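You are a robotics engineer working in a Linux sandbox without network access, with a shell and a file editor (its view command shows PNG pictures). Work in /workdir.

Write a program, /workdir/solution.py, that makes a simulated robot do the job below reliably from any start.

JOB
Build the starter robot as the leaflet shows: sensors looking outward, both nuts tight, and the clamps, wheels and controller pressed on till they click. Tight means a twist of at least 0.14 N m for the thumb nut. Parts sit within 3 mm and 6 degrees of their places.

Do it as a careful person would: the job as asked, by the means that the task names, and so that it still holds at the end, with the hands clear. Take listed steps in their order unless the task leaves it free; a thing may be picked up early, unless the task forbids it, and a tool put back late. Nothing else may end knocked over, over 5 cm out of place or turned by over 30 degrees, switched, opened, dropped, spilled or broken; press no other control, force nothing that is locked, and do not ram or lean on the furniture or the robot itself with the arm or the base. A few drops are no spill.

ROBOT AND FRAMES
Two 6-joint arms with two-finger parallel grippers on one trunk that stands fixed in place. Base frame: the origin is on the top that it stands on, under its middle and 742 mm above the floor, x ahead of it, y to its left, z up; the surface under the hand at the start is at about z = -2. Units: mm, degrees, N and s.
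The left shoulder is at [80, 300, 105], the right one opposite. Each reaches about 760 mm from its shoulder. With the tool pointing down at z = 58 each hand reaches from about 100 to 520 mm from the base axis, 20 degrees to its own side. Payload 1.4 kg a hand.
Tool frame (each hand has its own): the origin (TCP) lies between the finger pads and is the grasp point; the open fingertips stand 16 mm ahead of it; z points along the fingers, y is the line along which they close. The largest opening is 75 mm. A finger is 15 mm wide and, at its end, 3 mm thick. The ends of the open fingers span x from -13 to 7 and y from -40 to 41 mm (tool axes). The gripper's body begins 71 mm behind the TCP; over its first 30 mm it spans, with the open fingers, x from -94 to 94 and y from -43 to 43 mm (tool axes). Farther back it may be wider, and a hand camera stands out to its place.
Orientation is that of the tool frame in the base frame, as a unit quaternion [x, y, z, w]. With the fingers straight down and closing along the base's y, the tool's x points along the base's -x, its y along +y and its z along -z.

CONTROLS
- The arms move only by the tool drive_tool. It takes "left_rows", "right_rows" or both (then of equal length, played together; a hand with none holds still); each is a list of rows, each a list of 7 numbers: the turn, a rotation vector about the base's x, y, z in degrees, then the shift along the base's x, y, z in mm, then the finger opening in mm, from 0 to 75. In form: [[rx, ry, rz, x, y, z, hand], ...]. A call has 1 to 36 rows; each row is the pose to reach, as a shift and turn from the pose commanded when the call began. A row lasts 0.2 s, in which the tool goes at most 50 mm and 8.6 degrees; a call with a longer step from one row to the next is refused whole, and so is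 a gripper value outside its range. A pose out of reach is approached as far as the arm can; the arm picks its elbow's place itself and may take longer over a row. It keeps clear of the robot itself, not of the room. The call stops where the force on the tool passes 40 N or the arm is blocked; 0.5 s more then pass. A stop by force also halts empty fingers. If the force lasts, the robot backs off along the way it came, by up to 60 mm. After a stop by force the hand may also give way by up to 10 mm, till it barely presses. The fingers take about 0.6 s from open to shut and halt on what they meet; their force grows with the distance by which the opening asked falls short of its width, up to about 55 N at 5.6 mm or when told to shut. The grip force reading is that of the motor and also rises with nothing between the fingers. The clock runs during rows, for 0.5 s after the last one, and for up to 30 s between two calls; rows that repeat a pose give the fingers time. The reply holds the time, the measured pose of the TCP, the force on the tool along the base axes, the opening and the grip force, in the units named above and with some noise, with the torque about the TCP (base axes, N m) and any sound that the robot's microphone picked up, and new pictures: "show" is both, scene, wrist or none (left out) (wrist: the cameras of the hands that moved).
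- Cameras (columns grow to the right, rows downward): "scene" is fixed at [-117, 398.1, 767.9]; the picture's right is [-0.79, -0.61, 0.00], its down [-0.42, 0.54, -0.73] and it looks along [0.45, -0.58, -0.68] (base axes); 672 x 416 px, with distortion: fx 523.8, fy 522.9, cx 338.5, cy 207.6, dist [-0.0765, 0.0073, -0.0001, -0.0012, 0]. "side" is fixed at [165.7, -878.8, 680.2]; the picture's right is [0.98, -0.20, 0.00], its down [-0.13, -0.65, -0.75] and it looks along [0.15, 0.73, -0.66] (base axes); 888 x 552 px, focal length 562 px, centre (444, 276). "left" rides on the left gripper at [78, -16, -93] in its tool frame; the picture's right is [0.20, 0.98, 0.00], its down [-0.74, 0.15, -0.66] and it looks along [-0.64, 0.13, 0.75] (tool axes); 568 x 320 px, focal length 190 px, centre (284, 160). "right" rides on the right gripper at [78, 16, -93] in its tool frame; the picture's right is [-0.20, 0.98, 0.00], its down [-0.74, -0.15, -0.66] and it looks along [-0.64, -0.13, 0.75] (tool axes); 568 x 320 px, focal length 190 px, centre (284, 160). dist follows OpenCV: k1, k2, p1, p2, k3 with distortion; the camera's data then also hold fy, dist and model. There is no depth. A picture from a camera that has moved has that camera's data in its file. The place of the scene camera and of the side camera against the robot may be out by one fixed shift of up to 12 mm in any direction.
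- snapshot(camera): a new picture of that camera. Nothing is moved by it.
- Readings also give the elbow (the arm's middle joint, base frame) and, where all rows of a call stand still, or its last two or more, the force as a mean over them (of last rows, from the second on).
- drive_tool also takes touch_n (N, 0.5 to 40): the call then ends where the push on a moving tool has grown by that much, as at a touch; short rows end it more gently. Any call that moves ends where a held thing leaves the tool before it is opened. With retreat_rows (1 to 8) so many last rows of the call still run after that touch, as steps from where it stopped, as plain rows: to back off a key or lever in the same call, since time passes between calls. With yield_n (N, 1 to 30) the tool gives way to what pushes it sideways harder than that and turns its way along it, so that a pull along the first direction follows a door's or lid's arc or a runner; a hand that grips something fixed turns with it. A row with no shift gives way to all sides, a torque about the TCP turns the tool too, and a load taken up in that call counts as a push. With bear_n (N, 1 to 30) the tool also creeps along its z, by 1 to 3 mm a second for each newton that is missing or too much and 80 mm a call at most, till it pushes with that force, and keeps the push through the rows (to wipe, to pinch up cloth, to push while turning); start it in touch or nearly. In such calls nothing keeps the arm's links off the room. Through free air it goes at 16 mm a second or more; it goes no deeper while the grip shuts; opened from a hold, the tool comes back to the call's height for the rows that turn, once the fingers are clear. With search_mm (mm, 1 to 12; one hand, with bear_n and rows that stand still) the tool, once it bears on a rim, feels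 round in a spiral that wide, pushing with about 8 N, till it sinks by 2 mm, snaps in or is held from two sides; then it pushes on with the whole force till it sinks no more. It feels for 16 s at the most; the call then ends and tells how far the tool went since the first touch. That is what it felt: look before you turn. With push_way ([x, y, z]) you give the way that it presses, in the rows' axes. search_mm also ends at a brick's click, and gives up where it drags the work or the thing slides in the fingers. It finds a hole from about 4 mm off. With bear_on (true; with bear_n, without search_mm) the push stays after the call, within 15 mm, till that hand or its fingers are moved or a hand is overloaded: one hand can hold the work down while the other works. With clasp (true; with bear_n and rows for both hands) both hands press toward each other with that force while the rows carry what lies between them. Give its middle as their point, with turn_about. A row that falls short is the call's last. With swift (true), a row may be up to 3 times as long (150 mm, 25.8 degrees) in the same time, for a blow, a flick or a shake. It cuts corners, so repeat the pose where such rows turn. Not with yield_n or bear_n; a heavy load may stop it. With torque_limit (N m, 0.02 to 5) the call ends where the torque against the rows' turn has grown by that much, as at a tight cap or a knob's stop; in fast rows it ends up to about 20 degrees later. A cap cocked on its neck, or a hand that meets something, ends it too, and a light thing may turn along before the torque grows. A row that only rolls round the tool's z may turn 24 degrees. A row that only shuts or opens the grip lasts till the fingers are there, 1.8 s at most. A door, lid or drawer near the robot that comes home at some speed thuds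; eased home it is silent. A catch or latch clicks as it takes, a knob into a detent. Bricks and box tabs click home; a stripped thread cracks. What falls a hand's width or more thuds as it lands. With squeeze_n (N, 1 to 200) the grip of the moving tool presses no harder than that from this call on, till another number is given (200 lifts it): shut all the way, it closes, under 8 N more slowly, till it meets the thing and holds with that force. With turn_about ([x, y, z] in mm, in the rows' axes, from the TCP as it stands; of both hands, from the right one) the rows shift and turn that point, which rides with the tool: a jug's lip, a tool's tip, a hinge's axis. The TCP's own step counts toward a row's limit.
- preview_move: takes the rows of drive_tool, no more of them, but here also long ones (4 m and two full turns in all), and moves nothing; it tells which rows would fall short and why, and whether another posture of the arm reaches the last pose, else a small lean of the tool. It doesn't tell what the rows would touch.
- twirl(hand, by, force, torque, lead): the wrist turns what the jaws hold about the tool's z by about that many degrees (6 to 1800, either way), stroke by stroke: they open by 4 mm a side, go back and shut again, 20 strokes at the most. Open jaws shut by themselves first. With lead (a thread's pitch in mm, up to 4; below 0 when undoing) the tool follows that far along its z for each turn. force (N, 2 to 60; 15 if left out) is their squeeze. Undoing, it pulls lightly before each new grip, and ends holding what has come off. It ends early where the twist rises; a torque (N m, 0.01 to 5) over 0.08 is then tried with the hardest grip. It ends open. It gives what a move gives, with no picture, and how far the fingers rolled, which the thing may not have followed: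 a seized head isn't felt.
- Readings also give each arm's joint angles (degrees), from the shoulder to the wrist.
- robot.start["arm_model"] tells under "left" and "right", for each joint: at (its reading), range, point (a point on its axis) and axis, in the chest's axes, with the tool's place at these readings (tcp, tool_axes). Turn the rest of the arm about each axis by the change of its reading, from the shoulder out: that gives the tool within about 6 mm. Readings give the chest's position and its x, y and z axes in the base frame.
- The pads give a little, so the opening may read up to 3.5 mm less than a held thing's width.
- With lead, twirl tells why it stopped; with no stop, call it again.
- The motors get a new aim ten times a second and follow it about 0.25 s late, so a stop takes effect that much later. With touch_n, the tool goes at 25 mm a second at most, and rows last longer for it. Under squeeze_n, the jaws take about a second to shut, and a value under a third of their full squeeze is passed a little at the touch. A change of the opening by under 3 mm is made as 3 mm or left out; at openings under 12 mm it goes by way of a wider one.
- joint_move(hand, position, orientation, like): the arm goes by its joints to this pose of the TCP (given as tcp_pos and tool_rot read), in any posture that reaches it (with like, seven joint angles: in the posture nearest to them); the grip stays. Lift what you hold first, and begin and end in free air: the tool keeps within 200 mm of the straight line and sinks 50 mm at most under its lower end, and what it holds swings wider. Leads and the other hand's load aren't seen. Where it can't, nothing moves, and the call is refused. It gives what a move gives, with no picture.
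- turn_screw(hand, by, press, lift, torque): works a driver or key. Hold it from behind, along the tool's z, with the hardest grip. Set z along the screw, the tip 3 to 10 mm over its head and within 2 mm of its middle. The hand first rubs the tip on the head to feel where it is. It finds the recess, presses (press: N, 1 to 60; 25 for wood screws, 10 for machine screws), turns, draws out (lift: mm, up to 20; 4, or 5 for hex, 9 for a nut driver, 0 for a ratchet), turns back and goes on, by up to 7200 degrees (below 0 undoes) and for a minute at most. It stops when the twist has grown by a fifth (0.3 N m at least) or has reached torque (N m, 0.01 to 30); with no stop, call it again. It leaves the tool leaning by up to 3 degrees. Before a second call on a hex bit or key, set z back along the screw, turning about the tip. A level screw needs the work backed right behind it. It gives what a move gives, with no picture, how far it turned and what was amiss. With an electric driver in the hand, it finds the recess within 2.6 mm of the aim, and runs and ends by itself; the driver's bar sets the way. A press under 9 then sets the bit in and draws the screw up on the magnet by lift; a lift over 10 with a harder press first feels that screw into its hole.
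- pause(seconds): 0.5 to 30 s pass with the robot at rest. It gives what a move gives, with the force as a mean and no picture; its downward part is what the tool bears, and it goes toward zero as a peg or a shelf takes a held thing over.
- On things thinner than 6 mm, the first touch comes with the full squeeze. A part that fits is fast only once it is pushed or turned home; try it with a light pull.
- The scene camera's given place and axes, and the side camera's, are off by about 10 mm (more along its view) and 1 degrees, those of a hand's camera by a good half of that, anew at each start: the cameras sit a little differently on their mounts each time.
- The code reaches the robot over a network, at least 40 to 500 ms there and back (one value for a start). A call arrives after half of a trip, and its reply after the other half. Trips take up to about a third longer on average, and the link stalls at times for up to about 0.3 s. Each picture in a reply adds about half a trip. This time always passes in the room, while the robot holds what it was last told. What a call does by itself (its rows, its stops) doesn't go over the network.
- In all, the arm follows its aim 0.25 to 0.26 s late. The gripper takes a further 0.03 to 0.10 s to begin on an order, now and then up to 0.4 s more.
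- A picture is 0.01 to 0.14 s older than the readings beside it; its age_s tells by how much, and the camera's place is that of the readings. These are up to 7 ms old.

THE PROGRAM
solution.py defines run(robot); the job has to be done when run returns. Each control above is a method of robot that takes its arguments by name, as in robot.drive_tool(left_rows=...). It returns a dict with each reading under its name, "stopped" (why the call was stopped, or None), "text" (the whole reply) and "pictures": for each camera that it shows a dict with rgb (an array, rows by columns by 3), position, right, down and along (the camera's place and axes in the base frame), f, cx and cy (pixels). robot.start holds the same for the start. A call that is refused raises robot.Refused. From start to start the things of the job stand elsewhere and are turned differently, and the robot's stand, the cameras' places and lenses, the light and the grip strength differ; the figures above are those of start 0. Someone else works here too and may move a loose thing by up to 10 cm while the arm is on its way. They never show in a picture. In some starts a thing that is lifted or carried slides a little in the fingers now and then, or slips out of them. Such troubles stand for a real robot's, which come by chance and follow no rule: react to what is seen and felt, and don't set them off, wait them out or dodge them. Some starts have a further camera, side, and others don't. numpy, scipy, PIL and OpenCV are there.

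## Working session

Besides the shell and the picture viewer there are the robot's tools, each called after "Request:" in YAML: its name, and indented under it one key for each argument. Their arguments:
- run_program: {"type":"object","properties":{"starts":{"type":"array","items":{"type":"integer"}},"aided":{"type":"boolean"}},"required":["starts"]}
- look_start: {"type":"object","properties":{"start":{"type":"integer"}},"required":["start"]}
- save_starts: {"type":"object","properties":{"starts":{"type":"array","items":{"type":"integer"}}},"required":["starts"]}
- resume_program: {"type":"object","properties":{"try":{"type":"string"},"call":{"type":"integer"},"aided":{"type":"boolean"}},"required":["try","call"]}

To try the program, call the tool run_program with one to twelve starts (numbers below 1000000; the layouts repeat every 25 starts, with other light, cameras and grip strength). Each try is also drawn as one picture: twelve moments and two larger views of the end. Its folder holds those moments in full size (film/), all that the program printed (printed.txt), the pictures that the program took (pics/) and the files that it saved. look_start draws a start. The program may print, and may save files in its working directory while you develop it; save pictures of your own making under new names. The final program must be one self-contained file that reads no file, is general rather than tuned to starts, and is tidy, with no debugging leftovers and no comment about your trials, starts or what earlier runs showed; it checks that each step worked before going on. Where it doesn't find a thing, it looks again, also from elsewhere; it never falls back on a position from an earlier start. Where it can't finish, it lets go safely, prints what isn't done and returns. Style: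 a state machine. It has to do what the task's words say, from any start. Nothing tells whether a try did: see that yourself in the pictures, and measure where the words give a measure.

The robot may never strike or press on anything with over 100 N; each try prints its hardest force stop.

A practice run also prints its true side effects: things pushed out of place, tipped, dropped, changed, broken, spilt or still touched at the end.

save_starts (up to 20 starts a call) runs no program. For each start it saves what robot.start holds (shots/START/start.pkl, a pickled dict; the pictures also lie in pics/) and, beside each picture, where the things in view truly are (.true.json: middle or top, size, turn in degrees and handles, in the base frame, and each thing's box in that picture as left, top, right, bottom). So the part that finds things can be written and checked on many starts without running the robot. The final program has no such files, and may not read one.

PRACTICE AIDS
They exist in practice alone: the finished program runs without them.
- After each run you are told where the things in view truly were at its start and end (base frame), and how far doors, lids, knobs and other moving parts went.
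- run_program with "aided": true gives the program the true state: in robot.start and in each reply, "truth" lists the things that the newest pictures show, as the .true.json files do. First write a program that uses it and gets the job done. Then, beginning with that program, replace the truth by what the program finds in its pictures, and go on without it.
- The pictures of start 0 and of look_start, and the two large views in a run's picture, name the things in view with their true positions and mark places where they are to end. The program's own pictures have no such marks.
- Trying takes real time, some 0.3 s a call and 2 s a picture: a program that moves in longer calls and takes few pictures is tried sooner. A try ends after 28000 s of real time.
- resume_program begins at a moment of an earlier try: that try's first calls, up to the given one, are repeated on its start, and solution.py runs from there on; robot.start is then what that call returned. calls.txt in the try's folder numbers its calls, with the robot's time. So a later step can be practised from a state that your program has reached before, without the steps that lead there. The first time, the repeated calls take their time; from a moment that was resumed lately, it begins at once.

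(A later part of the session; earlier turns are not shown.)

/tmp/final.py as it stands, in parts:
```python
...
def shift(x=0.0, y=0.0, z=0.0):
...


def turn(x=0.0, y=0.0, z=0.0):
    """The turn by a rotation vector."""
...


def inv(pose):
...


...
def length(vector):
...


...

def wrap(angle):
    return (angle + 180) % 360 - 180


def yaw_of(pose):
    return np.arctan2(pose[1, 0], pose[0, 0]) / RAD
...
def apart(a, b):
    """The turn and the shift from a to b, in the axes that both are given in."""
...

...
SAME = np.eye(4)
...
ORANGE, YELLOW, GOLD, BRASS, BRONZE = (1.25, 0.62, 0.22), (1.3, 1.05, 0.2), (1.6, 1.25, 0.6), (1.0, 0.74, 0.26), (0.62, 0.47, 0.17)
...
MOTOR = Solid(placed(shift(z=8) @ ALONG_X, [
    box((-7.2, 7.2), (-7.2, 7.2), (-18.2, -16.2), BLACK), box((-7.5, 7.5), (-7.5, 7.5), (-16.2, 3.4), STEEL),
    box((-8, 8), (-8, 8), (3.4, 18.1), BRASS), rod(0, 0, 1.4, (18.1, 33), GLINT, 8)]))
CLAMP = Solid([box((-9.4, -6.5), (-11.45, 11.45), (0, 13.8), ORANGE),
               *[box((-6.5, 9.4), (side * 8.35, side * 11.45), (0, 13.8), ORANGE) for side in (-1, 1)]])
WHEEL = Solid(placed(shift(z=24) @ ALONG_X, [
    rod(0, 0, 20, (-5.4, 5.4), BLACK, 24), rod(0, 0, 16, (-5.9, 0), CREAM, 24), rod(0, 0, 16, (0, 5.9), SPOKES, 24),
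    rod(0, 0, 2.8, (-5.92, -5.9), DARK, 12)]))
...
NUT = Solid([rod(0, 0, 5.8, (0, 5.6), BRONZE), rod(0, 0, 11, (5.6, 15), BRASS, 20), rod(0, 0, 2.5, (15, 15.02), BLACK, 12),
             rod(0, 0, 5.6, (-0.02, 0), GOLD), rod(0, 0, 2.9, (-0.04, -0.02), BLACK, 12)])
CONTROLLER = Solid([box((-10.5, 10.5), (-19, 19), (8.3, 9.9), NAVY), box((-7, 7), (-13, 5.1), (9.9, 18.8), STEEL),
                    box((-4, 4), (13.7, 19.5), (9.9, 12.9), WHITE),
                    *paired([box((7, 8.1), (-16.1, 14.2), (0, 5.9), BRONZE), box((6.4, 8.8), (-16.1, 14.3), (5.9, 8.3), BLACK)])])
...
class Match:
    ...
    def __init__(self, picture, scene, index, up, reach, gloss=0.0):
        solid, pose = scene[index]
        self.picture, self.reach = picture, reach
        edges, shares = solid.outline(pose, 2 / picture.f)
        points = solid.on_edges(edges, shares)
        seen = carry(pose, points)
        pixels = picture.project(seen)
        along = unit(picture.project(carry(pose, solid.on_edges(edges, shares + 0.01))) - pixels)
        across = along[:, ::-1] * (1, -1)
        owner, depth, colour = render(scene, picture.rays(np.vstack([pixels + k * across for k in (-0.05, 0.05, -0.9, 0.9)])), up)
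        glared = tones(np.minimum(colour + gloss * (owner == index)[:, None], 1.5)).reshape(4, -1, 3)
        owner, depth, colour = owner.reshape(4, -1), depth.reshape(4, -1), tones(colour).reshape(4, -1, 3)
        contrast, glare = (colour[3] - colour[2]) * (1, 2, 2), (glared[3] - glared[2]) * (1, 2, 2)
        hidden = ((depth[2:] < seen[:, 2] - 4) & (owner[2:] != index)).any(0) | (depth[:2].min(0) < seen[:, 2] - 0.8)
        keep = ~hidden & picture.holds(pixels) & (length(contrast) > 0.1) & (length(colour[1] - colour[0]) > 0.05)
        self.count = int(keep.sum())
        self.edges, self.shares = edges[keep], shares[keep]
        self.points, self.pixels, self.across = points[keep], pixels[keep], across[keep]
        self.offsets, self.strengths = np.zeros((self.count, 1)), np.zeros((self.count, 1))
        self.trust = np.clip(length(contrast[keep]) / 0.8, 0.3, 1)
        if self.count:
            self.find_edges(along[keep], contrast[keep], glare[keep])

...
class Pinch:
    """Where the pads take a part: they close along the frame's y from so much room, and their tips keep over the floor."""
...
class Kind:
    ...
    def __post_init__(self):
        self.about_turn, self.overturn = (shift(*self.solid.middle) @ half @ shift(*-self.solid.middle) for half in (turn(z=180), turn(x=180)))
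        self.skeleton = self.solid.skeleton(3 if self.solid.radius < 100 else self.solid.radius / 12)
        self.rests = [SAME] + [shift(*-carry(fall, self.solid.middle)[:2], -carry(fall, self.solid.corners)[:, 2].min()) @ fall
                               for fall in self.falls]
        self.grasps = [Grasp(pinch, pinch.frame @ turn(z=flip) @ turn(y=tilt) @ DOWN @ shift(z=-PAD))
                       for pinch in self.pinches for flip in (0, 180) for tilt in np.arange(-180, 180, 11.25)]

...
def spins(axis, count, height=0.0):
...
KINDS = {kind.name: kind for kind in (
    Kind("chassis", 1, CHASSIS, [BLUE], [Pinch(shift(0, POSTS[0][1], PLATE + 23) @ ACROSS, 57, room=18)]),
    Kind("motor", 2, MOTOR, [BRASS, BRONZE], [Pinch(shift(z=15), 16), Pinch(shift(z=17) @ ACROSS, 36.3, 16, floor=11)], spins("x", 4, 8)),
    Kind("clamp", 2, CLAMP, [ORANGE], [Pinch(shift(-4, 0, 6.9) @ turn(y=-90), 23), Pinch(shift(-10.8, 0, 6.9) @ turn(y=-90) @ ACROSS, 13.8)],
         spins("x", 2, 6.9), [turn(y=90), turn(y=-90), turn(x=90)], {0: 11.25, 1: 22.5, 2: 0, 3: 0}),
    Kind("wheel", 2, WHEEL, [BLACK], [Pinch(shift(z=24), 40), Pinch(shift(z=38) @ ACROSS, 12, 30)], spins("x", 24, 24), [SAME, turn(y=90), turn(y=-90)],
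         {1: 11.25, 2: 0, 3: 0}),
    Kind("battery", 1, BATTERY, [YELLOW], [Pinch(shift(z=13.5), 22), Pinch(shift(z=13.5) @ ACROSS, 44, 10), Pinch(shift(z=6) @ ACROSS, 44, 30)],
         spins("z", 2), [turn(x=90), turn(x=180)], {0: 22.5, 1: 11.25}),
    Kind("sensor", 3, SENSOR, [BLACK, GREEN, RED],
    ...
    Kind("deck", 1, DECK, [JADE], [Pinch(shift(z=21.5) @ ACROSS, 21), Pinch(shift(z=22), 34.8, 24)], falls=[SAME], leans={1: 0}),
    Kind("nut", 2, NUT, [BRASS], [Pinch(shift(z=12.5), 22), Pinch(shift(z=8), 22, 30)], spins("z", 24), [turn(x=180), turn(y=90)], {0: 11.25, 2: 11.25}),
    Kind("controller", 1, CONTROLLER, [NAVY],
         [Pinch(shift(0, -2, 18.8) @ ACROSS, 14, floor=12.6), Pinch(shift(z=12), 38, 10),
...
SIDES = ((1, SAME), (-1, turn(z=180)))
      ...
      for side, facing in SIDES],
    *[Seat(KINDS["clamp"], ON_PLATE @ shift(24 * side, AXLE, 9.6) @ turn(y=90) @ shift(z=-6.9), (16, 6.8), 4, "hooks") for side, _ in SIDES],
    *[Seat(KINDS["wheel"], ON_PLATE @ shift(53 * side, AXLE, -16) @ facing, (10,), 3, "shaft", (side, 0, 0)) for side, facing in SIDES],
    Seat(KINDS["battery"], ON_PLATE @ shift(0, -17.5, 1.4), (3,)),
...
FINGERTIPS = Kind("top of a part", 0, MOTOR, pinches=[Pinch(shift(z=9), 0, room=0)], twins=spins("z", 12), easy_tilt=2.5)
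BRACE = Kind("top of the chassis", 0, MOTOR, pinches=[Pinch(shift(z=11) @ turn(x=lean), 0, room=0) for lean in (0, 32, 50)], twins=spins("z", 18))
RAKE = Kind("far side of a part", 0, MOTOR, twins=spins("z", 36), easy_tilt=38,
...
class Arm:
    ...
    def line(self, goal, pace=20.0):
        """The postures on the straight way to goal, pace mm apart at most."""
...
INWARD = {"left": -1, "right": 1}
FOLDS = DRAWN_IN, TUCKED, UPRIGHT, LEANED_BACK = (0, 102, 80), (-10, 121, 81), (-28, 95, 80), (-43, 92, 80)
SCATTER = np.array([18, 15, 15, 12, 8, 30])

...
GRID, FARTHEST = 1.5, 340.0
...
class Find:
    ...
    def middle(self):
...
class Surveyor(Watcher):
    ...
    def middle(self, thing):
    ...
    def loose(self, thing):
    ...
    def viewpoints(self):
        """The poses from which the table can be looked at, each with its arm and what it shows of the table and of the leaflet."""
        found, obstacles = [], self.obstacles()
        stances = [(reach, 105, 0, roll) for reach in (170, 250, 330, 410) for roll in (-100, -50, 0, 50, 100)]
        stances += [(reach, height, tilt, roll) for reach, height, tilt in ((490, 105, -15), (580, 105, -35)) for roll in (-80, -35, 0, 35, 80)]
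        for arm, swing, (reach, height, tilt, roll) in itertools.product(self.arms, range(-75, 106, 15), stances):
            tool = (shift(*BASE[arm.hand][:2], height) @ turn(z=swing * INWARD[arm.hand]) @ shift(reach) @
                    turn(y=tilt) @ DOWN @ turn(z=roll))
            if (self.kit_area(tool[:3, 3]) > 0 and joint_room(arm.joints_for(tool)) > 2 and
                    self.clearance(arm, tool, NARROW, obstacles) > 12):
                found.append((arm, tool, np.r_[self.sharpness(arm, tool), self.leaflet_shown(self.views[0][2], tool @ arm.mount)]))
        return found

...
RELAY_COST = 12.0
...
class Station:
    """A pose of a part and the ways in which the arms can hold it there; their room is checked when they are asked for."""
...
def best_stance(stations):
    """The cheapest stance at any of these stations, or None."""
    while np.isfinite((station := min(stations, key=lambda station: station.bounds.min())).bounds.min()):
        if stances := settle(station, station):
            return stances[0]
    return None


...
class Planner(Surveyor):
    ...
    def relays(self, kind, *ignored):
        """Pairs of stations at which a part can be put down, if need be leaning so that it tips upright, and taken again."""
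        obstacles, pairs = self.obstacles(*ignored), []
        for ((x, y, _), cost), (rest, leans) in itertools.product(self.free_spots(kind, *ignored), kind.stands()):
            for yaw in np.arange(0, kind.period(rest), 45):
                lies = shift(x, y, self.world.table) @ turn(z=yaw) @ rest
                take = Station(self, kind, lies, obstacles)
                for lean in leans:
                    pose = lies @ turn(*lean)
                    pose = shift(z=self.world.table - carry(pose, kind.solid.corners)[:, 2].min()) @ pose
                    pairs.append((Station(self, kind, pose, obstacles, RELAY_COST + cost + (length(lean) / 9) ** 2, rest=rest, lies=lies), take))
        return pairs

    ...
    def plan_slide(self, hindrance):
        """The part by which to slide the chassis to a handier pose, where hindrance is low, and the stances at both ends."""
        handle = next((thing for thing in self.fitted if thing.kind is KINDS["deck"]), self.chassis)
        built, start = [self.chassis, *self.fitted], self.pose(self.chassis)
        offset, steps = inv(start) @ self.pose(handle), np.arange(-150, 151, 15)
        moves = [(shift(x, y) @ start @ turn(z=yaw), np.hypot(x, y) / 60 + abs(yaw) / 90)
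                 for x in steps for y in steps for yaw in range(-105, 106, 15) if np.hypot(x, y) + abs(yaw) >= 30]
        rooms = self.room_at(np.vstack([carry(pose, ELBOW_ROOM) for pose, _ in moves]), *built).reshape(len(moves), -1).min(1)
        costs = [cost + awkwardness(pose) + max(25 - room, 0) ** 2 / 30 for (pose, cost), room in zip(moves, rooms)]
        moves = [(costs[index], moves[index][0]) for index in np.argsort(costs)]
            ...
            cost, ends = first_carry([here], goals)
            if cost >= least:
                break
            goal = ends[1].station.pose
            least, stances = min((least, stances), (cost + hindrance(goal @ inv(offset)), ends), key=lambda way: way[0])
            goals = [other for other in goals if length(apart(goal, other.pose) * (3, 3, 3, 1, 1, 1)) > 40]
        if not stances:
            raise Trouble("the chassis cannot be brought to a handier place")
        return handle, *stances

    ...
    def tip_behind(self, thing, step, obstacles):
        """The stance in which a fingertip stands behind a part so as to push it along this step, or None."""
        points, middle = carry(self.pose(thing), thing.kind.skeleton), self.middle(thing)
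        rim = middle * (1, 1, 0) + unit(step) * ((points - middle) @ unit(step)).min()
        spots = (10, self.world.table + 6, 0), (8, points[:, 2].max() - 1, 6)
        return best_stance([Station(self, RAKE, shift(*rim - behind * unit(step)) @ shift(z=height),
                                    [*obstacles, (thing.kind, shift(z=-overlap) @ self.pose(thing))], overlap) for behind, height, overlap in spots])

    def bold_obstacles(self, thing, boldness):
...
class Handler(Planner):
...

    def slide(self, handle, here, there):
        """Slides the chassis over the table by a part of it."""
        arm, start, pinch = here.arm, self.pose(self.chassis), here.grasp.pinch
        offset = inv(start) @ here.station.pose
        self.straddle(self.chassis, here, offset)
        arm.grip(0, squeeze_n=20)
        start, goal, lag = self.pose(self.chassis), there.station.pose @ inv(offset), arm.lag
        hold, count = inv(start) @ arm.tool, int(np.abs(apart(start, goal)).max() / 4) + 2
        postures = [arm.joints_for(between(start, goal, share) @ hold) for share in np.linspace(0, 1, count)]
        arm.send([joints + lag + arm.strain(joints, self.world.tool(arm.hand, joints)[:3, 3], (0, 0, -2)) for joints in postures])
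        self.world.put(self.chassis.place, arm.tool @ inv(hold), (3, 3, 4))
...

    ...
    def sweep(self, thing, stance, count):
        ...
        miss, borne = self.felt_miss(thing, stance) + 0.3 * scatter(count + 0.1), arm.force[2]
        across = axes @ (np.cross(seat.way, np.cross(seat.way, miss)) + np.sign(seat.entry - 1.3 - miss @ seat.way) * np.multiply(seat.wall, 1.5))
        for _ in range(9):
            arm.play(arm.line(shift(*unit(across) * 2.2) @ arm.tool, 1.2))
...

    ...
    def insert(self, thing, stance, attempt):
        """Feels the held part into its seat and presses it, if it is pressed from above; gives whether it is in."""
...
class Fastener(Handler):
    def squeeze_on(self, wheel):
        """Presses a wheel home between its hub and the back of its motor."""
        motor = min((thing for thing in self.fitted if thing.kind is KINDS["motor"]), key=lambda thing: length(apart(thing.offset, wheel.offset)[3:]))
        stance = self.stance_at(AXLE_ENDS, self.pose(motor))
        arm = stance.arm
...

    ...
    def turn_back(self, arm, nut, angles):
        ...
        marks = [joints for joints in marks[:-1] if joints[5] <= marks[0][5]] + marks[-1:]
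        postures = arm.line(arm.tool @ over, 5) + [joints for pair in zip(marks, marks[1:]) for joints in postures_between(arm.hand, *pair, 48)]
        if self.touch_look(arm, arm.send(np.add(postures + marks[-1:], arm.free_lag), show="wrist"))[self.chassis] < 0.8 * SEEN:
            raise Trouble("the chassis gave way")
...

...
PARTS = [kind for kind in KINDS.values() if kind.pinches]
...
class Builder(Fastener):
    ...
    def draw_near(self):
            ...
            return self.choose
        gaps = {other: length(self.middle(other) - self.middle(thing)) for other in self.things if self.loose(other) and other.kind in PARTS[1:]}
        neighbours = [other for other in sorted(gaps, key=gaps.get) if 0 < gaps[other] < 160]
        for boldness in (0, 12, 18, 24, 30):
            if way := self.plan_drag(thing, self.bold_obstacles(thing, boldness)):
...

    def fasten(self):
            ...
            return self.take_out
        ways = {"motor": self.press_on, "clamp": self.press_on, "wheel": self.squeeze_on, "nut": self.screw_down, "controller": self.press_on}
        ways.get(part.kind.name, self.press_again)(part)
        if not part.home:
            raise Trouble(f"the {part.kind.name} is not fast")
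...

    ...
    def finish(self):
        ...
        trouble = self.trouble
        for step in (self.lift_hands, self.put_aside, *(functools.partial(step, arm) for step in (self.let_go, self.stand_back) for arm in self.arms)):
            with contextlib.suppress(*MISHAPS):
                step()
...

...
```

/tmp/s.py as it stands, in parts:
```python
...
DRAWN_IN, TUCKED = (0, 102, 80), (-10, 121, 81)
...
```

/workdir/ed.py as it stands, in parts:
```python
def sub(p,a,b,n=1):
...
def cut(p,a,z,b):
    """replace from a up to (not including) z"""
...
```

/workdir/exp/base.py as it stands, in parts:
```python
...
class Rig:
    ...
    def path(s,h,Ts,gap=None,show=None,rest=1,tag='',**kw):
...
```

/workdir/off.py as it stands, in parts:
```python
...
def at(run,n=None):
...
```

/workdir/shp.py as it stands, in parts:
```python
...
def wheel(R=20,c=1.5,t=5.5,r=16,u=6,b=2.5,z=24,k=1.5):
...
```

```bash
cd /workdir && sed -n 1,10p src/j_plans.py | cut -c1-200; sed -n 171,241p src/ib_survey.py; sed -n 64,69p src/ia_spotting.py
```

```text
# ------------------------------------------------------------------ choosing arms, grasps and places

LOOSE, HOVER = 3.0, 50.0
RELAY_COST = 12.0
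WRIST = (-44, 0, -240, 1)
FOOTPRINT = np.vstack([np.linspace(a, b, 9) for a, b in itertools.pairwise(
    [(30, -60, 0), (46, -44, 0), (59, 8, 0), (59, 48, 0), (46, 60, 0), (0, 60, 0), (-46, 60, 0), (-59, 48, 0), (-59, 8, 0), (-46, -44, 0), (-30, -60, 0), (30, -60, 0)])])
ELBOW_ROOM = np.vstack([FOOTPRINT[::5], [(x, y, 0) for x in (-80, 80) for y in (5, 28, 50)]])
HULL_CORNERS = HAND_HULL.corners[ConvexHull(HAND_HULL.corners).vertices]

        return slopes, weight, np.r_[yaw, carry(arm.camera, find.middle) - middle], alike

    def oddness(self, arm, find, thing):
        slopes, weight, miss, _ = self.surprise(arm, find, thing)
        return miss @ np.linalg.solve(np.eye(4) + weight @ slopes @ self.world.cov @ slopes.T, weight @ miss)

    def credit(self, arm, find, thing):
        """Learns from a find that shows this thing."""
        slopes, weight, miss, alike = self.surprise(arm, find, thing)
        self.world.learn(slopes, weight, weight @ miss)
        worth = np.clip((find.support - 0.3) / 0.15, 0, 1.5) * min(250 / length(find.middle), 1) ** 2
        thing.belief, thing.lead = min(thing.belief + worth, 2.3), min(thing.lead + (1 if alike else -1) * find.lead * worth, 0.3)
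        if thing.lead < 0:
            thing.offset, thing.lead = find.rest, -thing.lead
            self.world.put(thing.place, arm.camera @ find.pose @ inv(find.rest), (3, 3, 7))

    def scan(self, arm, reply):
        """Takes in the parts that the picture of a reply shows, and doubts those that it should show and doesn't."""
        picture = self.picture(arm, reply)
        self.views.append((arm, arm.joints, picture))
        self.unseen *= 1 - 0.8 * self.sharpness(arm, arm.tool)
        finds, view, kinds = self.spot(arm, picture)
        self.odd, self.shown = view.clutter(CELLS) + (self.odd, self.shown)
        missed = [thing for thing in self.things if self.loose(thing) and thing.kind in kinds]
        while finds:
            pairs = [(self.oddness(arm, find, thing), find, thing) for find in finds for thing in missed if thing.kind is find.kind]
            oddness, find, thing = min(pairs + [(20, finds[0], None)], key=lambda pair: pair[0])
            finds.remove(find)
            missed = [other for other in missed if other is not thing]
            self.credit(arm, find, thing or self.add(find.kind, find.rest, arm.camera @ find.pose, (200, 200, 40)))
        for thing in missed:
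            thing.belief -= 0.7 * view.shows(carry(inv(arm.camera), self.middle(thing)))
        self.weed(missed)

    def weed(self, missed):
        """Forgets things that are disbelieved, one too many of their kind, or a piece of a larger one."""
        for kind in KINDS.values():
            ranked = sorted(self.all_of(kind), key=lambda thing: -thing.belief - 9 * (not self.loose(thing)) + 0.1 * (thing in missed))
            larger = [other for other in self.things if other.kind.solid.radius > kind.solid.radius + 5 and other.belief > 1]
            for index, thing in enumerate(ranked):
                within = any(other.kind.solid.distance(carry(inv(self.pose(other)), [self.middle(thing)]), 9) < 3 and
                             (other not in missed or thing in missed) for other in larger)
                if self.loose(thing) and (thing.belief < 0 or within or (index >= kind.count and ranked[kind.count - 1].sure)):
                    self.things.remove(thing)

    def lacking(self, kinds):
        return [kind for kind in kinds if sum(thing.sure for thing in self.all_of(kind)) < kind.count]

    def at_hand(self, kind):
        """Whether a loose part of this kind is known for sure."""
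        return any(thing.sure and self.loose(thing) for thing in self.all_of(kind))

    def survey(self, kinds, looks, enough=lambda: False):
        """Looks from one place after another till all parts of these kinds are known for sure, or enough is."""
        for count in range(looks):
            if not self.lacking(kinds) or enough():
                break
            if self.leeway and count in (3, 6, 10):
                self.refine_leaflet(60 / count)
            if count in (0, 3, 6, 10):
                viewpoints = self.viewpoints()
            interest = self.unseen * self.kit_area(CELLS) * np.maximum(40 * self.unexplained() - 5, 1)
            interest *= any(len(self.all_of(kind)) < kind.count for kind in kinds)
            interest += sum(4 * around(self.middle(thing), 15) for thing in self.things if thing.kind in kinds and not thing.sure)
            interest = np.r_[interest, 3 * (self.leeway > 30)]
            arm, tool, _ = max(viewpoints, key=lambda view: view[2] @ interest * all(length(apart(view[1], old)) > 30 for old in self.used[-70:]))
            self.used.append(tool)
            with contextlib.suppress(Trouble):
                self.scan(arm, self.travel(arm, arm.joints_for(tool), None if arm.held else NARROW, show="wrist"))


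    def shows(self, point):
        """From 0 to 1, how plainly a part at this point of the camera's frame would be seen."""
        eye, way = self.camera[:3, 3], self.camera[:3, :3] @ point
        x, y = ((eye + way * (self.points[0, 0, 2] - eye[2]) / way[2] - self.points[0, 0])[:2] / GRID).astype(int).clip(8, len(self.free) - 8)
        return self.free[x - 8:x + 8, y - 8:y + 8].all() * np.clip((FARTHEST - length(point)) / 120, 0, 1)
```

```bash
cd /workdir && cat > /tmp/e.py <<'E'
import sys; sys.path.insert(0,'/workdir')
from ed import *
sub('a','def wrap(angle):\n    return (angle + 180) % 360 - 180\n\n\n','')
open('/workdir/dev/aid.py','a').write('def wrap(a): return (a+180)%360-180\n')
sub('d','        self.edges, self.shares = edges[keep], shares[keep]\n','')
sub('h','FOLDS = DRAWN_IN, TUCKED, UPRIGHT, LEANED_BACK = (0, 102, 80), (-10, 121, 81), (-28, 95, 80), (-43, 92, 80)',
 'DRAWN_IN, TUCKED, UPRIGHT, LEANED_BACK = (0, 102, 80), (-10, 121, 81), (-28, 95, 80), (-43, 92, 80)\nFOLDS = DRAWN_IN, TUCKED, UPRIGHT, LEANED_BACK')
S='src/ib_survey.py'
sub(S,'oddness, find, thing = min(','_, find, thing = min(')
sub('k','def slide(self, handle, here, there)','def slide(self, here, there)')
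sub('j','return handle, *stances','return stances')
sub('j','"""The part by which to slide the chassis to a handier pose, where hindrance is low, and the stances at both ends."""','"""The stances at both ends of a slide that brings the chassis to a handier pose, where hindrance is low."""')
sub('f','''        self.about_turn, self.overturn = (shift(*self.solid.middle) @ half @ shift(*-self.solid.middle) for half in (turn(z=180), turn(x=180)))
''','''        middle = shift(*self.solid.middle)
        self.about_turn, self.overturn = middle @ turn(z=180) @ inv(middle), middle @ turn(x=180) @ inv(middle)
''')
sub('f','[ORANGE], [Pinch','[ORANGE],\n         [Pinch')
sub('f','12, 30)], spins("x", 24, 24), [SAME, turn(y=90), turn(y=-90)],\n         {1','12, 30)],\n         spins("x", 24, 24), [SAME, turn(y=90), turn(y=-90)], {1')
sub('f','[YELLOW], [Pinch','[YELLOW],\n         [Pinch')
sub('f','22, 30)], spins("z", 24), [turn(x=180)','22, 30)],\n         spins("z", 24), [turn(x=180)')
sub('f','"hooks") for side, _ in SIDES]','"hooks")\n      for side, _ in SIDES]')
sub('f','MOTOR, pinches=[Pinch(shift(z=11) @ turn(x=lean), 0, room=0) for lean in (0, 32, 50)], twins=spins("z", 18))','MOTOR, twins=spins("z", 18),\n             pinches=[Pinch(shift(z=11) @ turn(x=lean), 0, room=0) for lean in (0, 32, 50)])')
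sub('src/ia_spotting.py','''        x, y = ((eye + way * (self.points[0, 0, 2] - eye[2]) / way[2] - self.points[0, 0])[:2] / GRID).astype(int).clip(8, len(self.free) - 8)
''','''        ground = eye + way * (self.points[0, 0, 2] - eye[2]) / way[2]
        x, y = ((ground - self.points[0, 0])[:2] / GRID).astype(int).clip(8, len(self.free) - 8)
''')
sub(S,'(580, 105, -35)) for roll in','(580, 105, -35))\n                    for roll in')
sub(S,'''            arm, tool, _ = max(viewpoints, key=lambda view: view[2] @ interest * all(length(apart(view[1], old)) > 30 for old in self.used[-70:]))
''','''            arm, tool, _ = max(viewpoints, key=lambda view: view[2] @ interest * self.unused(view[1]))
''')
sub(S,'''    def survey(self''','''    def unused(self, tool):
        """Whether the table has not been looked at from about this pose lately."""
        return all(length(apart(tool, old)) > 30 for old in self.used[-70:])

    def survey(self''')
cut('j','FOOTPRINT = ','ELBOW_ROOM =','''FLANK = [(30, -60), (46, -44), (59, 8), (59, 48), (46, 60)]
OUTLINE = [*[(x, y, 0) for x, y in FLANK], (0, 60, 0), *[(-x, y, 0) for x, y in FLANK[::-1]]]
FOOTPRINT = np.vstack([np.linspace(a, b, 9) for a, b in itertools.pairwise(OUTLINE + OUTLINE[:1])])
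''')
sub('j','''                    pairs.append((Station(self, kind, pose, obstacles, RELAY_COST + cost + (length(lean) / 9) ** 2, rest=rest, lies=lies), take))
''','''                    put = Station(self, kind, pose, obstacles, RELAY_COST + cost + (length(lean) / 9) ** 2, rest=rest, lies=lies)
                    pairs.append((put, take))
''')
sub('j','overlap) for behind, height, overlap in spots])','overlap)\n                            for behind, height, overlap in spots])')
sub('k','''        across = axes @ (np.cross(seat.way, np.cross(seat.way, miss)) + np.sign(seat.entry - 1.3 - miss @ seat.way) * np.multiply(seat.wall, 1.5))
''','''        snuggle = 1.5 * np.sign(seat.entry - 1.3 - miss @ seat.way)
        across = axes @ (np.cross(seat.way, np.cross(seat.way, miss)) + np.multiply(seat.wall, snuggle))
''')
sub('l','''        motor = min((thing for thing in self.fitted if thing.kind is KINDS["motor"]), key=lambda thing: length(apart(thing.offset, wheel.offset)[3:]))
''','''        motors = [thing for thing in self.fitted if thing.kind is KINDS["motor"]]
        motor = min(motors, key=lambda thing: length(apart(thing.offset, wheel.offset)[3:]))
''')
sub('l','''        postures = arm.line(arm.tool @ over, 5) + [joints for pair''','''        postures = arm.line(arm.tool @ over, 5)
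        postures += [joints for pair''')
sub('m','''        gaps = {other: length(self.middle(other) - self.middle(thing)) for other in self.things if self.loose(other) and other.kind in PARTS[1:]}
''','''        gaps = {other: length(self.middle(other) - self.middle(thing))
                for other in self.things if self.loose(other) and other.kind in PARTS[1:]}
''')
sub('m','''        ways = {"motor": self.press_on, "clamp": self.press_on, "wheel": self.squeeze_on, "nut": self.screw_down, "controller": self.press_on}
        ways.get(part.kind.name, self.press_again)(part)
''','''        ways = {MOTOR: self.press_on, CLAMP: self.press_on, WHEEL: self.squeeze_on, NUT: self.screw_down, CONTROLLER: self.press_on}
        ways.get(part.kind.solid, self.press_again)(part)
''')
sub('m','''        for step in (self.lift_hands, self.put_aside, *(functools.partial(step, arm) for step in (self.let_go, self.stand_back) for arm in self.arms)):
''','''        last_steps = [functools.partial(step, arm) for step in (self.let_go, self.stand_back) for arm in self.arms]
        for step in (self.lift_hands, self.put_aside, *last_steps):
''')
E
python3 /tmp/e.py && python3 fin.py /tmp/final.py && grep -n "^class Solid" -B2 src/b_solids.py; ./mk.sh exp/b2.py exp/lim.py /tmp/lim2.py; cat > t_tmp.py <<'E'
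from off import *
w,L=at('055_start78',900); t=time.time()
print(len(w.fitted)); s=w.plan_slide(w.turning_cost); print(len(s),time.time()-t)
E
python3 t_tmp.py 2>&1 | tail -4; tail -c 300 solution.py
```

```text
unused top []
unused attrs set()
2771 lines; over 140: 0
41-
42-
43:class Solid:
16
slide left [ 0.  0.  0. 30.  0. -0.] 0 0 1 1
2 1.540055751800537
d.name not in ('motor','clamp','wheel','sensor')]
    w.build(w.choose if resume(w) else w.orient)
    print('home',sum(t.home for t in w.fitted),'of',len(SEATS),'calls',N())
_choose=Builder.choose
def choose(s): return _choose(s) if N()<LIMIT else save(s)
Builder.choose=choose
LIMIT=120
LIMIT=1900
```

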